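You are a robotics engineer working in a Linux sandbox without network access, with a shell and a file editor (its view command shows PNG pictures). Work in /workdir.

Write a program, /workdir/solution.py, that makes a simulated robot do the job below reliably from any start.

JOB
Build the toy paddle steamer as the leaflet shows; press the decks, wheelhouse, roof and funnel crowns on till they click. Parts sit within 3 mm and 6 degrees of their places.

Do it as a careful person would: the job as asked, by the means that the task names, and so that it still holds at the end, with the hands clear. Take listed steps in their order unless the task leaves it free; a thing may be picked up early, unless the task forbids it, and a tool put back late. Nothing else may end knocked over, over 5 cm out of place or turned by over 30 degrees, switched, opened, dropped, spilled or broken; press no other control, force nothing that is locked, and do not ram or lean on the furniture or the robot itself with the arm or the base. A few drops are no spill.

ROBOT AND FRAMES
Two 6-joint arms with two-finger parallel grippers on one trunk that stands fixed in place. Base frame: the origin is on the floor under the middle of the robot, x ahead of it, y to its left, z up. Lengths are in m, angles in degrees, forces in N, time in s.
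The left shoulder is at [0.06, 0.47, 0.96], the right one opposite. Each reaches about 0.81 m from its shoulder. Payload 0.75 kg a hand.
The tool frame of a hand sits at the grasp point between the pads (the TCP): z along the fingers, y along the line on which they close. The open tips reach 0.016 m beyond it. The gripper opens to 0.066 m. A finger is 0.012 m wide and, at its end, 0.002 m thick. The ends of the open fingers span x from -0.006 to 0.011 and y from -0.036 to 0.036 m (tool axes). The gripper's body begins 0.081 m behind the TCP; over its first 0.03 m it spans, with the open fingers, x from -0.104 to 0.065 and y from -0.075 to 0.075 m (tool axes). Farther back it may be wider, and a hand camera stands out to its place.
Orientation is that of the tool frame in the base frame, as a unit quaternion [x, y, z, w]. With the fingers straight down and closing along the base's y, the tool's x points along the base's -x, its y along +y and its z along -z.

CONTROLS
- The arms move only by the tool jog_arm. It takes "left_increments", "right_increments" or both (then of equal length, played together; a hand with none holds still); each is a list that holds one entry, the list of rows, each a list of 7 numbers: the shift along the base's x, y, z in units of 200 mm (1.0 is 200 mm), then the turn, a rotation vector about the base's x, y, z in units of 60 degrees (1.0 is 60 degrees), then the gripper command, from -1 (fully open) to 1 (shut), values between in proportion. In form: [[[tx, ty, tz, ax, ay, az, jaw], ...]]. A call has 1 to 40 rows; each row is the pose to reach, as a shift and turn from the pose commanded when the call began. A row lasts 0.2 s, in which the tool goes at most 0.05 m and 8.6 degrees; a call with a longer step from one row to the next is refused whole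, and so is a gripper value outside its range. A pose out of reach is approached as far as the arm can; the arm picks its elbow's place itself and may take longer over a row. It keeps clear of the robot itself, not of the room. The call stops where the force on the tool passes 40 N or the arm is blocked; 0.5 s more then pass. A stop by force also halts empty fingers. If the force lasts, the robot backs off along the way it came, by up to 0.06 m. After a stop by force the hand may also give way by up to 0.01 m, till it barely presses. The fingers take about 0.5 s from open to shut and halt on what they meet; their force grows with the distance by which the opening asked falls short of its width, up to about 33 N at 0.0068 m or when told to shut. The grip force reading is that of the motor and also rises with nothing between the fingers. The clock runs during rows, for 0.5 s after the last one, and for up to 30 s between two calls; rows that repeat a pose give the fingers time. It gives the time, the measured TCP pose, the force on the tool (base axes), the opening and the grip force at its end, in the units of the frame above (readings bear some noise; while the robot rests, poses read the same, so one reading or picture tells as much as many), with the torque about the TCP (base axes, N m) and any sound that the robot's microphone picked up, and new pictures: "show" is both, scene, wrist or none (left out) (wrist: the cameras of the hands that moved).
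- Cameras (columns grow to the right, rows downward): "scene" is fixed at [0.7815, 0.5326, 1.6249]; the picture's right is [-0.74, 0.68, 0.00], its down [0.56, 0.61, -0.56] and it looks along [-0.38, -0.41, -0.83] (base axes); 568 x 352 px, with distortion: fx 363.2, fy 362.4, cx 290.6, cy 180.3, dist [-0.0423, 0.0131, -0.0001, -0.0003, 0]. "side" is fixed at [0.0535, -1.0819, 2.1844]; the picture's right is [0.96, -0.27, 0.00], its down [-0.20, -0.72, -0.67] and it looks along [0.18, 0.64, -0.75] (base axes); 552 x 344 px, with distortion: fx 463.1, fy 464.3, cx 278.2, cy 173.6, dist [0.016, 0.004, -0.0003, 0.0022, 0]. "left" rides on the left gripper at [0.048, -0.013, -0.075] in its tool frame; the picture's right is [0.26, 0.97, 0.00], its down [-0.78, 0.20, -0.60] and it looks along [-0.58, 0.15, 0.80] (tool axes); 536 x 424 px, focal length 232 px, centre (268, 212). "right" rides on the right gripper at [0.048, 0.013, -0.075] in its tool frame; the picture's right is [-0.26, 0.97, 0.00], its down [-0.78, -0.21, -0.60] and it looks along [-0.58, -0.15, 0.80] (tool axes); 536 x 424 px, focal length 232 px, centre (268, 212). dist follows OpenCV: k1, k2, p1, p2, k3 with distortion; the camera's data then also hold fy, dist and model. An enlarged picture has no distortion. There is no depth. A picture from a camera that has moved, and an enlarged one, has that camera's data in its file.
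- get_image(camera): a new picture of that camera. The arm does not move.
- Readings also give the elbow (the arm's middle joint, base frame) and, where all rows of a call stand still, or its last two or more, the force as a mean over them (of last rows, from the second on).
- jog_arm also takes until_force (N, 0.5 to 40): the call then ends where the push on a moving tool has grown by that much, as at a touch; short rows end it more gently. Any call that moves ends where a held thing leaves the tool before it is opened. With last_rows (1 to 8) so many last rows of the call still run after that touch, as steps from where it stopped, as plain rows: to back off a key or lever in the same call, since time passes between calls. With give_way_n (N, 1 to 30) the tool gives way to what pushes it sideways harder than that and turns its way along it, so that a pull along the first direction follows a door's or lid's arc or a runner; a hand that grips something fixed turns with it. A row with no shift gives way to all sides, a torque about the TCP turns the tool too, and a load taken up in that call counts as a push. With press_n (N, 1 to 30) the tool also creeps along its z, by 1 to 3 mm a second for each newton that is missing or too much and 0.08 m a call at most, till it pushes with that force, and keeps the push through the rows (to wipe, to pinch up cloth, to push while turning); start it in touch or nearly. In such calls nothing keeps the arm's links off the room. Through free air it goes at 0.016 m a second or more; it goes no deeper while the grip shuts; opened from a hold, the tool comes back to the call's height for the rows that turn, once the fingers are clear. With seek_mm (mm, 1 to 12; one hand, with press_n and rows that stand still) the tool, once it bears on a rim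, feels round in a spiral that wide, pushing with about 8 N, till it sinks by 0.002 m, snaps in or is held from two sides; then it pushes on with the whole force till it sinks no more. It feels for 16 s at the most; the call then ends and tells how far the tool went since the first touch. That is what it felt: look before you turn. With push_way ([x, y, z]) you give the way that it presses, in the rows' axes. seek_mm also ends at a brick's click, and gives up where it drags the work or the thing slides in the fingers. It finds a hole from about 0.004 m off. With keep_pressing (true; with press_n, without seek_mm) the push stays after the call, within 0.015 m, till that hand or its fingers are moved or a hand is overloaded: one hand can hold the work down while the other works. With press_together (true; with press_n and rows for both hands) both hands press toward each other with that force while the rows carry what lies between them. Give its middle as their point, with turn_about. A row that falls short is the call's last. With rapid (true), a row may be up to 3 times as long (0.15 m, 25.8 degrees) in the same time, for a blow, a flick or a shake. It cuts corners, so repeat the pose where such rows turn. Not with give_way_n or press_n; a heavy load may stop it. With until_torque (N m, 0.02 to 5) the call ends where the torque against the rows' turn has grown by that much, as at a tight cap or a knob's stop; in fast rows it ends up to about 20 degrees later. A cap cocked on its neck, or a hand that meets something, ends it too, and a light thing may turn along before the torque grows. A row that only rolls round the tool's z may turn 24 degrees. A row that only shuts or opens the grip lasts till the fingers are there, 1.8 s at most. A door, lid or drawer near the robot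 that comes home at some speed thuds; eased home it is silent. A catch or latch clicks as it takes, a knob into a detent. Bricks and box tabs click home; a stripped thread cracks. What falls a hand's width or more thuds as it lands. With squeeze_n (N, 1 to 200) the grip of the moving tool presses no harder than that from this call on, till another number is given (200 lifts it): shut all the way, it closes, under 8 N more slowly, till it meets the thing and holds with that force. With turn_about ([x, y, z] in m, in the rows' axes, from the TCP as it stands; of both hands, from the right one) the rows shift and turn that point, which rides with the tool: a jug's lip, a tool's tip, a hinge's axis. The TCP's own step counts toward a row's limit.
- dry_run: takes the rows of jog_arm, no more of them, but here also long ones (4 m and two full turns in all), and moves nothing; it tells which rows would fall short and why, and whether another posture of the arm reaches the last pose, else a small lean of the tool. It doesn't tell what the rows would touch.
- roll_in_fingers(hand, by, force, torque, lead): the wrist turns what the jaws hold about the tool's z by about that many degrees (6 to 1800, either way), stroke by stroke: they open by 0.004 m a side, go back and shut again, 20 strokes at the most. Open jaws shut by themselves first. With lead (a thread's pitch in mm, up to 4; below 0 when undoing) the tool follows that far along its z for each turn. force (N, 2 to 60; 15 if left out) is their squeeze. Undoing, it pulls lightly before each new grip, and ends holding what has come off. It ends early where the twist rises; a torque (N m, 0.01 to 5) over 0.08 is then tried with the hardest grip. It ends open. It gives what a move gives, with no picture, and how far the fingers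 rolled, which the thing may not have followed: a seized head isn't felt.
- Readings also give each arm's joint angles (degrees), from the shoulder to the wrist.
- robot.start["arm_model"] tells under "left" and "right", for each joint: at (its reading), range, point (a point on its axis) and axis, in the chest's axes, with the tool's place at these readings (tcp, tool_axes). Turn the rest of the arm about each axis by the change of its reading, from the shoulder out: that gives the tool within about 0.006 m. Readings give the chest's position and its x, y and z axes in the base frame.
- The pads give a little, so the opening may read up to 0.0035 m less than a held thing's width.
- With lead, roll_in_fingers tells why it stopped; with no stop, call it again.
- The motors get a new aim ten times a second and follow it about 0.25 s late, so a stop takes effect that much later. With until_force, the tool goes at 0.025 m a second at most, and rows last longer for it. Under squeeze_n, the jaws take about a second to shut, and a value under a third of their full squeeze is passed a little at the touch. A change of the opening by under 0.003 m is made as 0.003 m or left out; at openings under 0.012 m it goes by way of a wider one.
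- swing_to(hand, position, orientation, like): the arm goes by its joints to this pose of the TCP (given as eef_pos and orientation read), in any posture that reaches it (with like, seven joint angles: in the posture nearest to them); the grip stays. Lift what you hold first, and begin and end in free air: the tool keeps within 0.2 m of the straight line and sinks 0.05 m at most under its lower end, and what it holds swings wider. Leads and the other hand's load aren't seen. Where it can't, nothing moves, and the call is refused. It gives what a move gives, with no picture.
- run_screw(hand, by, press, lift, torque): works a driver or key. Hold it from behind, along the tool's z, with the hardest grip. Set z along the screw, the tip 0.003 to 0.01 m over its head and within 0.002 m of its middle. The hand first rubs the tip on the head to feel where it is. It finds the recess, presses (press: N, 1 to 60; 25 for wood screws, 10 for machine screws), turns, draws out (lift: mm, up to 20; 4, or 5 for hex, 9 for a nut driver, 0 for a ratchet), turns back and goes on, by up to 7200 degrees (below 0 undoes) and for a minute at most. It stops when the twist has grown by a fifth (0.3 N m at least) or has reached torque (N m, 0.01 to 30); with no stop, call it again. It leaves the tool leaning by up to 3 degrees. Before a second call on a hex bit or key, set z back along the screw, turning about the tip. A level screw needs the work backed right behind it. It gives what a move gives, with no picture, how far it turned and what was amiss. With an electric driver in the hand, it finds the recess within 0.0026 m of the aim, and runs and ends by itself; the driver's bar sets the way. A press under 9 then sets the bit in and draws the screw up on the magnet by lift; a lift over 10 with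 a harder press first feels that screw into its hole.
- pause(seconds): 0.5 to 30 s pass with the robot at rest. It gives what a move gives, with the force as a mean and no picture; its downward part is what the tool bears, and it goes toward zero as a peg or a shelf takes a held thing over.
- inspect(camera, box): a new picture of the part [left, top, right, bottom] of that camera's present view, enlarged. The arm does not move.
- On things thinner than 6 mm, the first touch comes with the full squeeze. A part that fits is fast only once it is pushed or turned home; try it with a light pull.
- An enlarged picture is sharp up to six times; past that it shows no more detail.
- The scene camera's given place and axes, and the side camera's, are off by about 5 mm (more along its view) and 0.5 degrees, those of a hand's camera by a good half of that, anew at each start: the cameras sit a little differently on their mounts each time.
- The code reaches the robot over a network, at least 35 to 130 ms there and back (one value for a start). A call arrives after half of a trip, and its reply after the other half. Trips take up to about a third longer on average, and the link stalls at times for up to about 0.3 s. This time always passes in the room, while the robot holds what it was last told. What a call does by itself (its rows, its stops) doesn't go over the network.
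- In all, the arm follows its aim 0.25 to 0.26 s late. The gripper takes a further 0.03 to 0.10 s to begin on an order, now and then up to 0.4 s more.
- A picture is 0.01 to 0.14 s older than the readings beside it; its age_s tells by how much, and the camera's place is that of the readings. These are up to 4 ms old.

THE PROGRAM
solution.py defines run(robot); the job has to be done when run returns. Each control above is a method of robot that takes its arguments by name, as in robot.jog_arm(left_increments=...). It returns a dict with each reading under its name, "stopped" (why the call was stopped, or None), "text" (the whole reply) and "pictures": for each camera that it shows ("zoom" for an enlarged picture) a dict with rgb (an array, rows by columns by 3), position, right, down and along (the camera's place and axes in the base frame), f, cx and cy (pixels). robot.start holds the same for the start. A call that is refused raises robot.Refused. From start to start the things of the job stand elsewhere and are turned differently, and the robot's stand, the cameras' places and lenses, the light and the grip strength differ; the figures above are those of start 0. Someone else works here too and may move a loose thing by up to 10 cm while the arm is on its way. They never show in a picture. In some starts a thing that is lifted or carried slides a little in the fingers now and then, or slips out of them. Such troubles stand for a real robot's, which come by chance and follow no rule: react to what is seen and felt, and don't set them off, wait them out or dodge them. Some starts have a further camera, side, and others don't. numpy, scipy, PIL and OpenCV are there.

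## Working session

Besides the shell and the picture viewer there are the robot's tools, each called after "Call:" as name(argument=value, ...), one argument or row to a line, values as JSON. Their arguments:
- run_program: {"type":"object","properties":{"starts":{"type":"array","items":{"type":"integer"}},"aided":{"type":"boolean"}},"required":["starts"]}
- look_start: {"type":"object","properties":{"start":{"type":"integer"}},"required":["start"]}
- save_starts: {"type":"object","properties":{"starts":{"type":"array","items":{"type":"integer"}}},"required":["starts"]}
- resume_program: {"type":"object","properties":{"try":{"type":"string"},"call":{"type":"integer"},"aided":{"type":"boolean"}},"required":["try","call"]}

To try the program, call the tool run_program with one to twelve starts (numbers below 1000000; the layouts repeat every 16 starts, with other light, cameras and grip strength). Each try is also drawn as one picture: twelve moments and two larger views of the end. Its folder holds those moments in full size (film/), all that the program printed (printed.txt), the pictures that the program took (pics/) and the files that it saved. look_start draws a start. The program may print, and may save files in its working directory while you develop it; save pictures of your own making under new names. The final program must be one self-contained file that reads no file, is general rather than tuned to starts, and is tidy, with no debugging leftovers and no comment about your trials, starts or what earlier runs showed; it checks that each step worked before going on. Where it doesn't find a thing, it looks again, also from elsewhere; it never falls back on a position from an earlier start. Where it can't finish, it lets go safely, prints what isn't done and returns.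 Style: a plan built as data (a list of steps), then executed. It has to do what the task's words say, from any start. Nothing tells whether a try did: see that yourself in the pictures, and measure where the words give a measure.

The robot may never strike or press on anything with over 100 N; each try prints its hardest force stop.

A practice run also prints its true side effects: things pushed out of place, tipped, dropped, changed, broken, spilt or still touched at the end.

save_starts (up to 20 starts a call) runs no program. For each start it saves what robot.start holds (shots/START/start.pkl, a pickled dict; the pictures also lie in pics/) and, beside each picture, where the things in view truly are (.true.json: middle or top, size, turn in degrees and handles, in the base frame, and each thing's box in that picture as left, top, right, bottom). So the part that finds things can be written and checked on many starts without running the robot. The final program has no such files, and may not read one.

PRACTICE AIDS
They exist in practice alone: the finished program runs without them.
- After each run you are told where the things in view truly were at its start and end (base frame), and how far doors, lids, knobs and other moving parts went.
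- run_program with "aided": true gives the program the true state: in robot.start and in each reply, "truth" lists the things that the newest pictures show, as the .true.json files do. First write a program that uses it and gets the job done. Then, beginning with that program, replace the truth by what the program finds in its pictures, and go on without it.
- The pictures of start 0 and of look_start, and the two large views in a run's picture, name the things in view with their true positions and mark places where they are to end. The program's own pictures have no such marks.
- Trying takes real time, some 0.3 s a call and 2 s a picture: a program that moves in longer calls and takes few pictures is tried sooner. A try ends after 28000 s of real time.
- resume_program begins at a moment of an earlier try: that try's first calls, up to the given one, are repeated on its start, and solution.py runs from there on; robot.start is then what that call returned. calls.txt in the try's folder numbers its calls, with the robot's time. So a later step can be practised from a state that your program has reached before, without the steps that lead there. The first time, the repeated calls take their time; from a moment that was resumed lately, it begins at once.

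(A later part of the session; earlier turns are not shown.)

View /workdir/v/a.png

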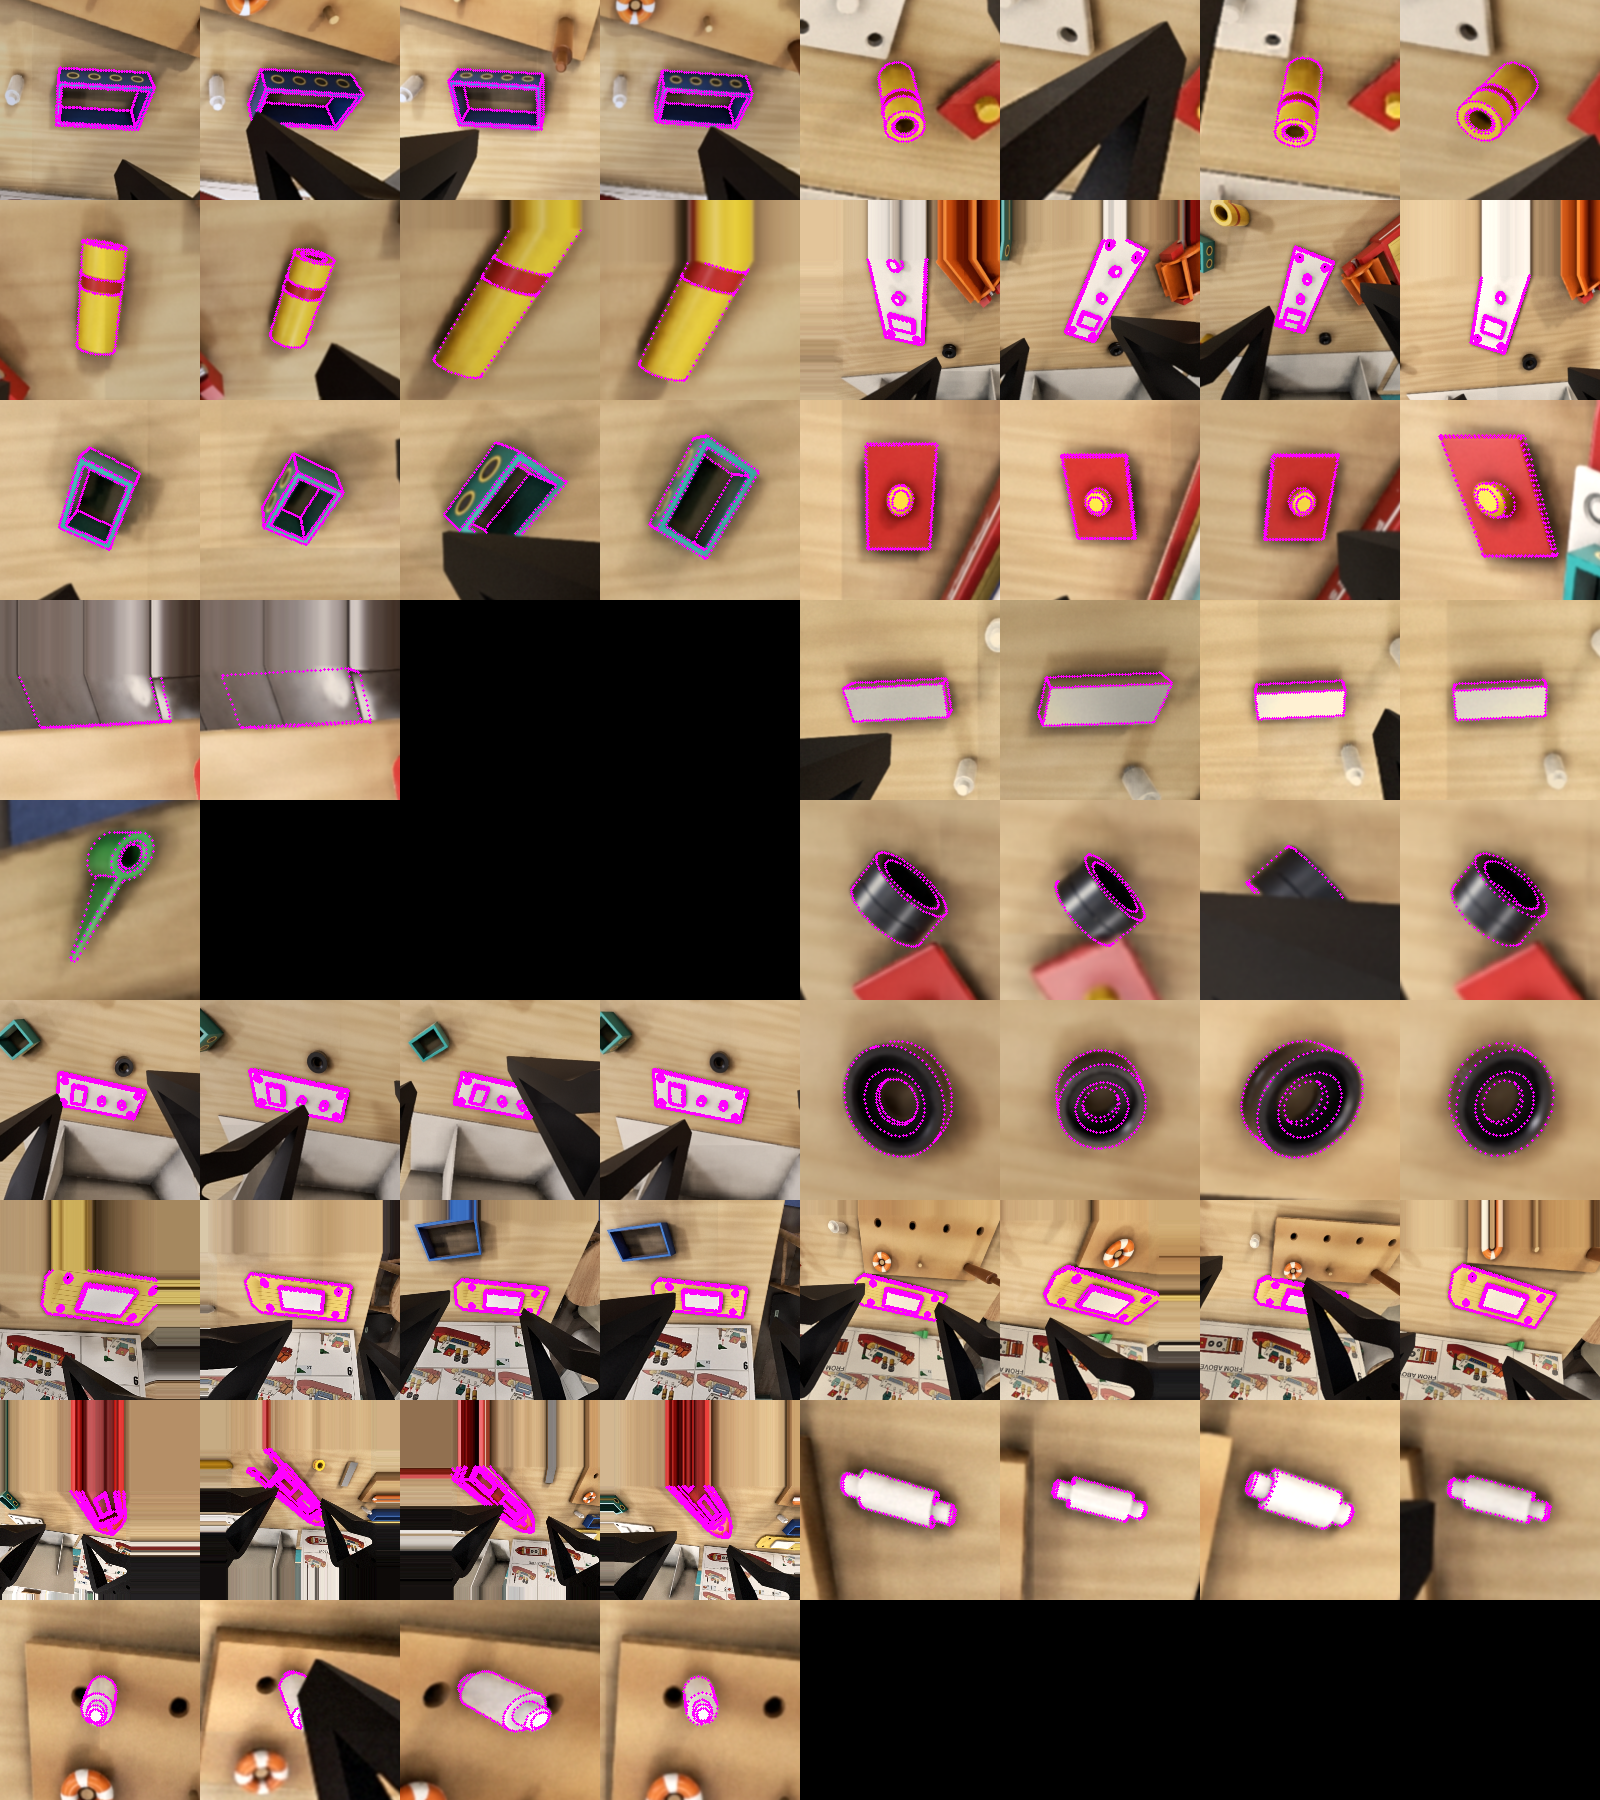

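```bash
cd /workdir && cp -r src old/src_ctx12a && wc -l src/*.py && cat src/g2_search.py
```

```text
    99 src/a_geom.py
   178 src/b_solids.py
   212 src/c_parts.py
   274 src/d_sight.py
   158 src/e_belief.py
   160 src/f_arm.py
   275 src/g2_search.py
   152 src/g_bench.py
   431 src/h_plan.py
   205 src/i_look.py
   430 src/j_work.py
  2574 total
from g_bench import *


# ---------------------------------------------------------------- searching by colour

LIGHT = {'white', 'pale', 'steel', 'striped'}
ALIKE = {'white': LIGHT, 'pale': LIGHT | {'grey'}, 'steel': LIGHT | {'grey'}, 'striped': LIGHT | {'orange'},
         'grey': LIGHT | {'grey', 'black'}, 'brown': {'brown', 'orange', 'red'}, 'yellow': {'yellow', 'orange'},
         'cream': {'cream', 'yellow'}, 'dusk': set(COLOURS), 'black': set(COLOURS) - {'white', 'cream'}}


@functools.cache
def silhouette(kind, direction, up):
    """Points on a part and just beside it as seen along a direction, their colours and their weights."""
    shape, sight = kind.shape, unit(np.array(direction, float))
    across = np.linalg.svd(sight[None])[2][1:]
    flat = (shape.corners - shape.middle) @ across.T
    step = math.sqrt(ConvexHull(flat).volume / 300)
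    margin = max(1, 2.5 * MM / step)
    (u0, v0), (u1, v1) = flat.min(0) - (margin + 1.4) * step, flat.max(0) + (margin + 1.4) * step
    grid = np.moveaxis(np.mgrid[u0:u1:step, v0:v1:step], 0, -1)
    rays = unit(grid @ across + 50 * sight)
    depth, _, colour, normal = cast([(shape, frame(50 * sight - shape.middle))], rays.reshape(-1, 3))
    depth, colour = depth.reshape(grid.shape[:2]), shaded(colour, normal, up).reshape(grid.shape[:2])
    gap, nearest = ndimage.distance_transform_edt(np.isinf(depth), return_indices=True)
    points = rays * depth[tuple(nearest)][..., None] + shape.middle - 50 * sight
    inside, beside = np.flatnonzero(gap == 0), np.flatnonzero((gap > margin) & (gap <= margin + 1))
    random = np.random.default_rng(0)
    inside, beside = random.permutation(inside)[:110], random.permutation(beside)[:50]
    weights = np.where(colour.ravel()[inside] == 'dusk', 0.4, 1)
    return (np.insert(points.reshape(-1, 3)[np.r_[inside, beside]], 3, 1, 1).T.astype(np.float32),
            np.array([kind.palette.index(name) for name in colour.ravel()[np.r_[inside, beside]]]),
            np.r_[weights / weights.sum(), np.full(len(beside), 1 / len(beside))])


class Clues:
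    """What a view says for and against a part's colours at each pixel, known things aside."""

    def __init__(self, view, kind, things):
        self.view, self.kind, self.camera = view, kind, view.camera
        covers = view.covers(things)
        covered = np.any(list(covers.values()), 0)
        self.votes = np.zeros((len(kind.palette), *view.size[::-1] + 2), np.float32)
        strictness = 1 if kind.colour in ('white', 'pale', 'steel', 'grey', 'black') else 0.4
        wooden = likeness('table', view.hsv)
        against = (0.2 + 0.6 * wooden * (view.hsv[..., 2] > 0.45)) * ~covered
        votes = self.votes[:, 1:-1, 1:-1]
        votes[0] = 0.5 * strictness * (wooden - 1) * ~covered
        for index, colour in enumerate(kind.palette[1:], 1):
            like = view.map_of(colour)
            for other in covers.keys() & ALIKE.get(colour, {colour}):
                like[covers[other] > 0] = 0
            votes[index] = like - (1 - like) * against
            votes[0] = np.minimum(votes[0], -1.6 * strictness * like * (colour == kind.colour))

    def score(self, poses):
        """How well (-1 to 1) the view bears out each of these poses."""
        ups = np.rint(poses[:, 2, :3] * (self.kind.colour in METALS)).astype(int)
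        poses = inverse(self.camera) @ poses
        middles = poses[:, :3, :3] @ self.kind.shape.middle + poses[:, :3, 3]
        rows = np.flatnonzero(self.view.shows(self.view.project(middles), -100))
        directions = np.rint(4 * np.einsum('ni,nij->nj', unit(middles), poses[:, :3, :3]))[rows].astype(int)
        keys, scores = np.c_[directions, ups[rows]] @ 9 ** np.arange(6), np.zeros(len(poses))
        lens = np.c_[np.eye(3, 2) * self.view.focal, [*self.view.centre + 1.5, 1]]
        projections = (lens @ poses[:, :3]).swapaxes(0, 1).astype(np.float32)
        for key, first in zip(*np.unique(keys, return_index=True)):
            points, colours, weights = silhouette(self.kind, tuple(directions[first]), tuple(ups[rows[first]]))
            chosen = rows[keys == key]
            across, down, ahead = projections[:, chosen] @ points
            columns, lines = (across / ahead).astype(int), (down / ahead).astype(int)
            places = np.ravel_multi_index((colours, lines, columns), self.votes.shape, mode='clip')
            scores[chosen] = self.votes.take(places) @ weights
        return np.maximum(scores, scores / 4)

    def proposals(self, rotations, spots):
        """The few poses about these spots on the table that this view favours most."""
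        shape, eye, floor = self.kind.shape, self.camera[:3, 3], spots[0, 2]
        spots = spots + Z * shape.middle[2]
        pixels = self.view.project(carry(inverse(self.camera), spots))
        shown = self.view.shows(pixels, 0)
        window = round(1.3 * shape.girth * self.view.focal / (eye[2] - floor))
        density = cv2.blur(self.votes[1, 1:-1, 1:-1].clip(0), (window, window))
        spots = spots[shown][density[tuple(np.rint(pixels[shown]).astype(int).T[::-1])] > 0.1]
        heights = floor - ((shape.corners - shape.middle) @ rotations[:, 2].T).min(0)
        middles = eye + (spots - eye)[:, None] * ((heights - eye[2]) / (spots[:, 2:] - eye[2]))[..., None]
        poses = frame(middles - rotations @ shape.middle, rotations).reshape(-1, 4, 4)
        return leaders(shape, poses, self.score(poses), 8)


def leaders(shape, poses, scores, count):
    """The best poses with a positive score, no two of them at one place."""
    middles, chosen = poses[:, :3, :3] @ shape.middle + poses[:, :3, 3], []
    while len(chosen) < count and (scores > 0).any():
        chosen.append(scores.argmax())
        scores = np.where(length(middles - middles[chosen[-1]]) < 0.7 * shape.radius, 0, scores)
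    return poses[chosen]


@functools.cache
def attitudes(kind, ups):
    """The rotations that point one of these directions of a part upward, look-alikes left out."""
    step = np.clip(5 * MM / kind.shape.radius, 10 * DEG, 20 * DEG)
    return kind.distinct([turn(Z * yaw) @ Rotation.align_vectors([Z], [up])[0].as_matrix()
                          for up in ups for yaw in np.arange(0, math.tau, step)], 0.6 * step)


@functools.cache
def tumbles(kind):
    """Rotations of a part all round, look-alikes left out."""
    return kind.distinct(Rotation.random(3000, 0).as_matrix(), 16 * DEG)


def polish(clues, pose, deviations):
    """Climb from a pose to the one that all views together favour."""
    middle, random = clues[0].kind.shape.middle, np.random.default_rng(0)
    for scale in (1, 1, 0.7, 0.5, 0.35, 0.25):
        twists = random.standard_normal((120, 6)) * np.sqrt(np.diag(deviations)) * scale
        rotations = Rotation.from_rotvec(twists[:, 3:]).as_matrix() @ pose[:3, :3]
        poses = frame(carry(pose, middle) + twists[:, :3] - rotations @ middle, rotations)
        best = np.argsort(-sum(clue.score(poses) for clue in clues))[:5]
        pose = nudged(pose @ frame(middle), twists[best].mean(0)) @ frame(-middle)
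    return pose


def merits(clues, poses):
    """How well the two best views bear out each pose, less what any view holds against it."""
    scores = np.sort([clue.score(poses) for clue in clues], 0)
    return scores[-2:].mean(0) + scores.clip(max=0).sum(0) / 2


def search(clues, ground, floor, ups, lifts, tilt=0):
    """Poses at which the views seem to show a part, with their merits, the best first."""
    kind, poses, loose = clues[0].kind, [np.zeros((0, 4, 4))], len(ups) > 1
    pitch, margin = 2 * MM + kind.shape.girth / 7, max(2 * kind.shape.girth - 50 * MM, (4 + 20 * loose) * MM)
    spots = np.mgrid[0.15:0.8:pitch, -0.72:0.62:pitch, :1].reshape(3, -1).T + Z * floor
    spots = spots[ground.offshore(spots) < margin + 15 * MM]
    for clue in clues:
        for pose in clue.proposals(attitudes(kind, ups), spots):
            toward = clue.camera[:3, 3] - carry(pose, kind.shape.middle)
            poses.append(shifted(pose, np.outer(lifts, toward / toward[2]) * MM))
    poses = np.concatenate(poses)
    poses, found = poses[ground.offshore(carry_all(poses, kind.shape.middle[None])[:, 0]) < margin], []
    deviations = spread(2.5, 2.5, 2 * (len(lifts) > 1), tilt * loose, tilt * loose, 12 if loose else 6)
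    for pose in leaders(kind.shape, poses, merits(clues, poses), 8):
        witnesses = [clue for clue in clues if clue.score(pose[None])[0] > 0]
        pose = polish(witnesses, pose, deviations)
        rivals = [pose]
        if loose and len(lifts) > 1:
            turned = frame(carry(pose, kind.shape.middle), tumbles(kind)) @ frame(-kind.shape.middle)
            rivals += [polish(witnesses, turned[row], deviations) for row in np.argsort(-merits(clues, turned))[:2]]
        found += zip(merits(clues, np.array(rivals)), rivals)
    return sorted(found, key=lambda pair: -pair[0])


def clashes(bench, thing):
    """Whether a part would reach well into the table or into a known thing, or stand sunk in one."""
    feet = thing.corners[thing.corners[:, 2] < thing.bottom + MM] + 2 * MM * Z
    for other in bench.things:
        inward = inverse(other.pose)
        if (other.shape.contains(carry(inward, thing.corners), 2.5 * MM)
                or all(other.shape.contains(foot[None], 1.2 * MM) for foot in carry(inward, feet))):
            return True
    return thing.bottom < bench.floor - 4 * MM


def adopt(bench, clues, poses, covariance, least):
    """Take a part among the known things, at that one of these poses where its edges fit best, if well enough."""
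    def fits(thing, scores):
        qualities = (bench.measure(clues[index].view, thing) for index in np.argsort(-scores) if scores[index])
        return (quality for quality in qualities if quality is not None)

    belief, kind = bench.belief, clues[0].kind
    before = best = None, (), belief.mean, belief.covariance
    for pose, scores in zip(poses, np.transpose([clue.score(poses) for clue in clues])):
        *_, belief.mean, belief.covariance = before
        thing = Thing(kind, bench.table, inverse(bench.table.pose) @ pose, covariance)
        remaining = fits(thing, scores)
        qualities = list(itertools.islice(remaining, 4))
        bench.note('adopt', kind.name, int(pose is not poses[0] and (pose != poses[0]).any()), 'least %.2f' % least, np.round(qualities, 2), thing.pose[:3, 3].round(3), thing.pose[2, :3].round(2))  # DEV
        qualities += [0.4] * (len(qualities) < 2)
        quality = np.average(qualities, weights=(1, 1, 1, 0.5)[:len(qualities)])
        if quality > least and (kind is RACK or not clashes(bench, thing)):
            least, best = quality, (thing, remaining, belief.mean, belief.covariance)
    thing, remaining, belief.mean, belief.covariance = best
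    if thing:
        list(itertools.islice(remaining, 4))
        bench.things.append(thing)
    return thing


def mistaken(bench, view, thing):
    """Whether a close view shows that a part lies another way round than was thought; if so, that is put right."""
    others, scores, poses = [other for other in bench.things if other is not thing], [], []
    clues, axes = Clues(view, thing.kind, others), in_axes(view.camera[:3, :3])
    doubt = thing.doubt_from(view.arm.camera)[1] + axes.T @ spread(2, 2, 0.5, 0.1, 0.1, 3) @ axes
    for pose in thing.kind.doubles(thing.pose):
        fit = fit_shape(view, thing.shape, inverse(view.camera) @ pose, doubt, view.scene(others))
        poses.append(view.camera @ fit.pose if fit else pose)
        credible = fit and fit.quality > (0.8 if scores else GOOD_FIT)
        scores.append(fit.quality + clues.score(poses[-1][None])[0] if credible else 0)
    if max(scores) < scores[0] + 0.06:
        return False
    bench.note('MISTAKEN', thing.kind.name, np.round(scores, 2))  # DEV
    thing.put(bench.table, inverse(bench.table.pose) @ poses[np.argmax(scores)], spread(2, 2, 1, 2, 2, 3))
    bench.measure(view, thing)
    return True


STAND_WIDTH, STAND_HEIGHT, STAND_LEAN = 430 * MM, 270 * MM, 30 * DEG


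class Ground:
    """Where the table is bare or bears known things, and where the two leaflet stands are."""
    CELL = 4 * MM
    GRID = np.moveaxis(np.mgrid[0:1:CELL, -0.8:0.8:CELL, :1][..., 0], 0, -1)

    def __init__(self, views, things, floor):
        grid, wood, total = self.GRID + Z * floor, 0, 0.004
        for view in views:
            points = carry(inverse(view.camera), grid)
            seen = ~np.any(list(view.covers(things).values()), 0)
            layers = np.stack([seen, seen * likeness('table', view.hsv) * (view.hsv[..., 2] > 0.35)], -1)
            layers = cv2.remap(np.float32(layers), np.float32(view.project(points)), None, cv2.INTER_LINEAR)
            weight = (points[..., 2] > 0.01) * unit(view.camera[:3, 3] - grid)[..., 2] ** 4
            total, wood = total + weight * layers[..., 0], wood + weight * layers[..., 1]
        top = (wood > 0.6 * total) | self.under(thing.corners for thing in things)
        labels = ndimage.label(ndimage.binary_opening(ndimage.binary_closing(top, iterations=2), iterations=4))[0]
        top = labels == 1 + np.bincount(labels.ravel())[1:].argmax()
        top = ndimage.binary_fill_holes(top | ndimage.binary_closing(top, np.ones((3, 3)), 10))
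        self.stands = self.foot_line(2 * wood / total - 1 + 0.004 / total)
        spanned = top | self.under([self.GRID[top]]) & (self.stand_gap(self.GRID, 0) > 10 * MM)
        self.depth = (ndimage.distance_transform_edt(top) - ndimage.distance_transform_edt(~top)) * self.CELL
        self.beyond = ndimage.distance_transform_edt(~spanned) * self.CELL

    def foot_line(self, woodiness):
        """The middle of the stands' common foot line: the pose at which their outline best parts wood from card."""
        def contrast(poses):
            before, behind = (woodiness[self.cells(carry_all(poses, points))] for points in (outside, inside))
            return (before - behind).sum(-1)

        gaps = np.resize([3, 7, 12, 24], 200)[:, None] * MM
        edge = np.r_[np.linspace(Y, -Y, 160) * STAND_WIDTH, np.linspace(0 * X, 0.12 * X, 40) - Y * STAND_WIDTH]
        outside, inside = (edge + sign * gaps * np.repeat([X, Y], (160, 40), 0) for sign in (-1, 1))
        best = np.array([700, -50, 0])
        for steps in ((12, 25, 2), (3, 12, 0.4), (1, 2, 0.1)):
            tries = best + np.mgrid[-12:13, -12:13, -12:13].reshape(3, -1).T * steps
            rotations = Rotation.from_rotvec(tries * Z * DEG).as_matrix()
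            best = tries[contrast(frame(tries * (MM, MM, 0), rotations)).argmax()]
        return at(*best[:2], yaw=best[2])

    def stand_gap(self, points, floor):
        """About how far these points are from the stands; the left one leans away, the right one this way."""
        x, y, z = np.moveaxis(carry(inverse(self.stands), points - Z * floor), -1, 0)
        left = np.maximum(z * math.sin(STAND_LEAN) - x * math.cos(STAND_LEAN), -y)
        right = np.maximum(np.minimum(z / 5, 22 * MM) - x, y)
        return np.max([np.minimum(left, right), abs(y) - STAND_WIDTH, z - STAND_HEIGHT], 0)

    def under(self, outlines):
        """The cells beneath any of these sets of corners."""
        mask = np.zeros(self.GRID.shape[:2], np.uint8)
        for corners in outlines:
            cv2.fillConvexPoly(mask, cv2.convexHull(np.stack(self.cells(corners)[::-1], -1)), 1)
        return mask > 0

    def inland(self, points):
        """How far within the table's free top these points lie."""
        return self.depth[self.cells(points)]

    def offshore(self, points):
        """How far off the table these points lie, counting in the patches of it that glare hides."""
        return self.beyond[self.cells(points)]

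    def cells(self, points):
        cells = np.rint((points[..., :2] - self.GRID[0, 0, :2]) / self.CELL).astype(np.int32)
        return tuple(np.moveaxis(np.clip(cells, 0, np.int32(self.GRID.shape[:2]) - 1), -1, 0))
```

```bash
cd /workdir && cat src/i_look.py && cat hunts.py
```

```text
from h_plan import *


# ---------------------------------------------------------------- getting about and taking stock

# Places to look from with the left hand (x, y, lean); the right hand has their mirror images.
NEAR_STATIONS = [(0.30, 0.04, 0), (0.27, 0.20, 0), (0.27, 0.36, 0), (0.36, 0.50, 0), (0.38, 0.28, 0)]
FAR_STATIONS = [(0.44, 0.06, 15), (0.52, 0.20, 10), (0.50, 0.36, 0)]
LOOKING_HEIGHT = 0.96
PARKING = (0.3, 0.4, 1.0)
WRIST = -Z * LINKS[5, 0]
SWAY = 12 * MM * np.array([X, -X, Y, -Y])
CRUISING = 62 * MM                              # how high an empty hand passes over the table at least
PROGRESS = np.linspace(-0.2, 1.2, 85)           # along a route, which dwells at both of its ends
LEDGES = tuple(range(0, 112, 4))                # heights at which a fallen part may lie (mm)


def stance(arm, x, y, z, lean=0):
    """A pose with the fingers about downward, mirrored for the right arm."""
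    side = np.sign(SHOULDERS[arm.side][1])
    return frame((x, side * y, z), turn(-Z * side * 15 * DEG) @ turn(Y * (180 - lean) * DEG))


class Lookout(Bench):
    """A bench whose arms move clear of things and look for them."""

    def __init__(self, robot):
        super().__init__(robot)
        self.fitted = {'table': self.table}
        self.parked = set()
        self.astray = []
        self.random = np.random.default_rng(0)

    @property
    def loose(self):
        return [thing for thing in self.things if thing.kind not in (HULL, RACK) and thing not in self.fitted.values()]

    @property
    def missing(self):
        return [kind for kind in dict.fromkeys(KIT) if len(self.of_kind(kind)) < KIT.count(kind)]

    def relief(self, *without):
        things = {*self.things, *self.astray, *self.fitted.values()} - {self.table, *without}
        return Relief([(thing.shape, thing.pose) for thing in things], self.ground, self.floor)

    def forget(self, thing):
        self.things = [other for other in self.things if other not in [thing] + thing.riders]

    def detour(self, arm, poses):
        """The poses of a direct route, raised over the things and drawn back from the stands on the way."""
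        hand = [HAND_BODY, finger_points(round(max(arm.gap, arm.opening) / MM))]
        hand = np.concatenate(hand + [carry(arm.load.local, skin_points(arm.load.shape))] if arm.load else hand)
        relief, midway = self.relief(arm.load), 1 - 5 * abs(PROGRESS - PROGRESS.clip(0, 1))
        least = 0 if arm.load else CRUISING * np.minimum(length(poses[:, :3, 3] - poses[-1, :3, 3]) / 0.03, 1)
        for retreat in (0, 20, 45, 80, 130):
            path = shifted(poses, np.outer(midway, -retreat * MM * self.ground.stands[:3, 0]))
            points = carry_all(path, hand)
            room = [relief.headroom(points + sway) - 12 * MM for sway in SWAY]
            need = path[:, 2, 3] - np.min(room + [points[..., 2].min(1) - self.floor - least], 0)
            need = np.minimum(np.maximum.accumulate(need), np.maximum.accumulate(need[::-1])[::-1])
            path[:, 2, 3] = np.maximum(path[:, 2, 3], ndimage.maximum_filter1d(need, 9))
            if self.ground.stand_gap(carry_all(path[midway > 0.99], hand), self.floor).min() > 25 * MM:
                break
        return path

    def route(self, arm, goal):
        """Joint angles that lead up, across and down to the goal, or to the nearest safe place above it."""
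        start, end, shares = arm.pose_at(arm.angles), arm.angles_for(goal), PROGRESS.clip(0, 1)[:, None]
        if np.isnan(end).any():
            raise Mishap('a place is out of reach')
        rotations = np.array([arm.pose_at(angles)[:3, :3] for angles in arm.angles + shares * (end - arm.angles)])
        poses = frame((1 - shares) * carry(start, WRIST) + shares * carry(goal, WRIST) - rotations @ WRIST, rotations)
        poses = self.detour(arm, poses) if self.ground else poses
        wrists = carry_all(poses, WRIST[None])[:, 0] - arm.shoulder.pose[:3, 3]
        poses = shifted(poses, -unit(wrists) * (length(wrists)[:, None] - 0.598).clip(0))
        return arm.angles_for(np.r_[shifted(start, np.linspace(0 * Z, poses[0, :3, 3] - start[:3, 3], 8)), poses])

    def park(self, arm):
        if arm not in self.parked:
            arm.follow(self.route(arm, stance(arm, *PARKING)))
            self.parked.add(arm)

    def travel(self, arm, goal):
        self.park(self.arms[arm is self.arms[0]])
        self.parked.discard(arm)
        arm.follow(self.route(arm, goal))

    def panorama(self, arm, pose):
        """A wide view from this pose, or from farther off the stands, sharpened where it shows things far away."""
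        while self.ground and self.ground.stand_gap(carry(pose, HAND_BODY), self.floor).min() < 45 * MM:
            pose = at(x=-10) @ pose
        self.travel(arm, pose)
        if arm.gap < WIDEST:
            arm.grip(WIDEST)
        whole = self.robot.get_image(camera=arm.side)['pictures'][arm.side]
        tiles = [(box, self.robot.inspect(camera=arm.side, box=box)['pictures']['zoom'])
                 for box in ([20, 0, 288, 212], [248, 0, 516, 212])]
        if arm not in self.wood:
            self.wood[arm] = wood_colour(whole)
        view = View(sharpened(whole, tiles), self.wood[arm], arm)
        self.measure_fingers(view)
        return view

    def adopt_base(self, clues, poses, known, covariance, least):
        """Adopt the hull or the rack at one of these poses; if it was `known` before, it stays the same thing."""
        poses = np.reshape(poses + ([known.pose] if known else []), (-1, 4, 4))
        found = adopt(self, clues, poses, covariance, least)
        if found and known:
            known.put(self.table, self.things.pop().local, level_spread(1.5, 1))
            self.things += [known] + known.riders
        return known or found

    def find_rack(self, views):
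        """The rack is as wooden as the table, so it is found from the mast and the ring on it."""
        clues, poses = [Clues(view, RACK, self.things) for view in views], []
        for mast, ring in zip(self.of_kind(MAST), self.of_kind(RING)):
            x, y = ring.local[:2, 3] - mast.local[:2, 3]
            poses.append(self.table.pose @ at(*mast.local[:2, 3] / MM, yaw=math.atan2(y, x) / DEG))
        if rack := self.adopt_base(clues, poses, self.fitted.get('rack'), level_spread(3, 2), 0):
            self.fitted['rack'] = rack

    def find_boat(self, views):
        """Find the hull with all that is fitted to it so far."""
        known = self.fitted.get('hull')
        kind = Kind('boat', known.whole, 'red') if known else HULL
        clues = [Clues(view, kind, self.things) for view in views]
        found = [pair for clue in clues for pair in search([clue], self.ground, self.floor, (HULL.up,), (0,))[:1]]
        poses = [double for _, pose in sorted(found, key=lambda pair: -pair[0])[:4] for double in HULL.doubles(pose)]
        self.adopt_base(clues, poses, known, level_spread(15, 5), GOOD_FIT)

    def find_parts(self, kind, views, ups, lifts, tilt, least):
        """Look in the views for the missing parts of a kind, resting within `tilt` degrees of these ways up."""
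        clues = [Clues(view, kind, self.things) for view in views]
        found = search(clues, self.ground, self.floor, ups, lifts, tilt)
        found = [(merit, double) for merit, pose in found if merit > 0.15
                 for double in kind.doubles(pose) if ups is kind.rests or double[2, :3] @ pose[2, :3] > 0.9]
        doubt = spread(4, 4, 0.1 + tilt / 4, tilt, tilt, max(tilt, 5))
        while found and kind in self.missing:
            poses = np.array([pose for _, pose in found])
            middles = carry_all(poses, kind.shape.middle[None])[:, 0]
            rivals = length(middles - middles[0]) < (2 if lifts is LEDGES else 0.6) * kind.shape.radius
            adopt(self, clues, poses[rivals], doubt, max(least, 1 - found[0][0]))
            found = list(itertools.compress(found, ~rivals))

    def review(self, views, least):
        """Forget the boat and the loose parts if they are not where they were, and find what is missing.

        A part is taken to lie flat if that fits with the quality `least`.
        """
        for thing in [hull for hull in self.of_kind(HULL) if 'hull' in self.fitted] + self.loose:
            near = [view for view in views if length(view.camera[:3, 3] - thing.middle) < 0.4]
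            qualities = [quality for view in near if (quality := self.measure(view, thing)) is not None]
            if len(qualities) > 1 and max(qualities) < GOOD_FIT:
                self.note('GONE', thing.kind.name, qualities)  # DEV
                self.forget(thing)
        for kind in self.missing:
            if kind is HULL:
                self.find_boat(views)
            elif kind is RACK:
                self.find_rack(views)
            else:
                tilt = 12 if kind is WHEEL else 3 if any(kind.lifts) else 0.05
                self.find_parts(kind, views, (kind.up,), kind.lifts, tilt, least)
        for lifts, tilt, quality in (((0,), 1, least), (LEDGES, 12, GOOD_FIT)):
            for kind in self.missing:
                if kind not in (HULL, RACK):
                    self.find_parts(kind, views, kind.rests, lifts, tilt, quality)

    def take_stock(self):
        """Look over the whole table with both hands and find the kit."""
        views = []
        for arms, stations in ((self.arms[::-1], NEAR_STATIONS), (self.arms, FAR_STATIONS)):
            for arm, (x, y, lean) in itertools.product(arms, stations):
                views.append(self.panorama(arm, stance(arm, x, y, LOOKING_HEIGHT, lean)))
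            self.ground = Ground(views, self.things, self.floor)
        self.find_boat(views)
        self.ground = Ground(views, self.things, self.floor)
        self.review(views, GOOD_FIT)
        self.ground = Ground(views, self.things, self.floor)
        self.note('stock', [kind.name for kind in self.missing], self.floor)  # DEV
        views.clear()
        if self.missing:
            self.hunt(np.array([0.45, 0.3, 0]))

    def viewpoints(self, arm, near, dx, dy):
        """Two groups of poses to look from, set off by (dx, dy): those around a point, and the others."""
        middle = np.array([near[0] + dx / 2, near[1] * np.sign(SHOULDERS[arm.side][1]) + dy])
        close = np.array([[stance(arm, x, y, self.floor + 0.13, lean) for lean in (0, 15, 30)]
                          for x, y in middle + ((0, 0.07), (-0.05, 0), (0, -0.07))])
        close = [poses[strains.argmin()] for poses, strains in zip(close, strain(arm, close)) if strains.min() < 9]
        far = [stance(arm, x + dx, y + dy, LOOKING_HEIGHT - 0.02, lean) for x, y, lean in NEAR_STATIONS + FAR_STATIONS]
        far = [pose for pose in far if not np.isnan(arm.angles_for(pose)).any()]
        far.sort(key=lambda pose: length((pose[:3, 3] + 0.05 * X - near)[:2]))
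        return close + far[:2], far[2:]

    def hunt(self, near):
        """Look from new places, first from close around a point, until nothing is missing."""
        views, (dx, dy) = [], self.random.uniform(-0.025, 0.025, 2)
        for arm in sorted(self.arms, key=lambda arm: stretch(arm, near)):
            for group in self.viewpoints(arm, near, dx, dy):
                views += [self.panorama(arm, pose) for pose in group]
                self.review(views, 0.7)
                self.note('hunt', [kind.name for kind in self.missing])  # DEV
                if not self.missing:
                    return
"""Replay a recorded hunt: load(folder, n) -> builder (astray thing removed), views."""
from reg import *
from mont import mont
def load(folder,n):
    log=open(f'runs/{folder}/log.txt').read(); end=min(int(m[1]) for m in re.finditer(r'\[(\d+) \d+s\] hunt',log) if int(m[1])>n)
    kind=KIND[[m[2] for m in re.finditer(r'\[(\d+) \d+s\] LEG (?:TOW )?(.*?) (->|left|right)',log) if int(m[1])<n][-1]]
    k=max(int(f[:-4]) for f in os.listdir(f'runs/{folder}/s') if f[0].isdigit() and int(f[:-4])<=n); b=undump2(f'runs/{folder}/s/{k}.pkl'); b.astray=[]
    t=b.way_back.thing; near=t.middle; b.things.remove(t); views=[]; pend=[]
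    for i,(name,kw,out) in enumerate(records(f'runs/{folder}/rec.pkl')):
        if i>end: break
        if i<k: continue
        if name=='jog_arm': b.arms['right_increments' in kw].read(out)
        elif i>n:
            pend=[out['pictures'][kw['camera']]] if name=='get_image' else pend+[(kw['box'],out['pictures']['zoom'])]
            if len(pend)==3 and kw['box']==[248,0,516,212]:
                arm=b.arms[kw['camera']=='right']; views.append(View(sharpened(pend[0],pend[1:]),b.wood[arm],arm))
    for a in b.arms: a.load=None
    return b,views,kind
def crops(b,views,t,count=4,P=None):
    ims=[]; P=t.middle if P is None else P
    for v in sorted(views,key=lambda v:length(v.camera[:3,3]-P)):
        c=v.project(carry(inverse(v.camera),P))
        if not v.shows(c): continue
        r=int(max(2.2*t.shape.radius,.03)*v.focal/length(v.camera[:3,3]-P)); z=100/r
        im=cv2.resize(cv2.getRectSubPix((v.rgb[...,::-1].clip(0,1)*255).astype(np.uint8),(2*r,2*r),tuple(c)),(200,200))
        o=Outline(v,t.shape,inverse(v.camera)@t.pose,v.scene(o for o in b.things if o is not t))
        for p in (o.pixels-c+r)*z: cv2.circle(im,tuple(p.astype(int).tolist()),1,(255,0,255),-1)
        ims.append(im)
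    return (ims+[np.zeros((200,200,3),np.uint8)]*count)[:count]
def one(a):
    f,n=a.split(':'); f=os.path.basename(glob.glob(f'runs/{f}')[0]); b,views,kind=load(f,int(n)); N=[]; b.note=lambda *a:N.append(a); t0=time.time()
    b.review(views,.7); t=b.things[-1]
    print(a,kind.name,len(views),'views %.0fs'%(time.time()-t0),'missing' if b.missing else (t.middle.round(3),t.pose[2,:3].round(2)),[(x[3][6:],x[4][:3]) for x in N if x[0]=='adopt' and len(x[4]) and np.mean(x[4][:3])>.55][-3:],[x[1] for x in N if x[0]=='GONE'],flush=True)
    return crops(b,views,t)
if __name__=='__main__':
    import multiprocessing as mp
    mont(sum(mp.Pool(2).map(one,sys.argv[1:]),[]),8,'v/a.png')
```

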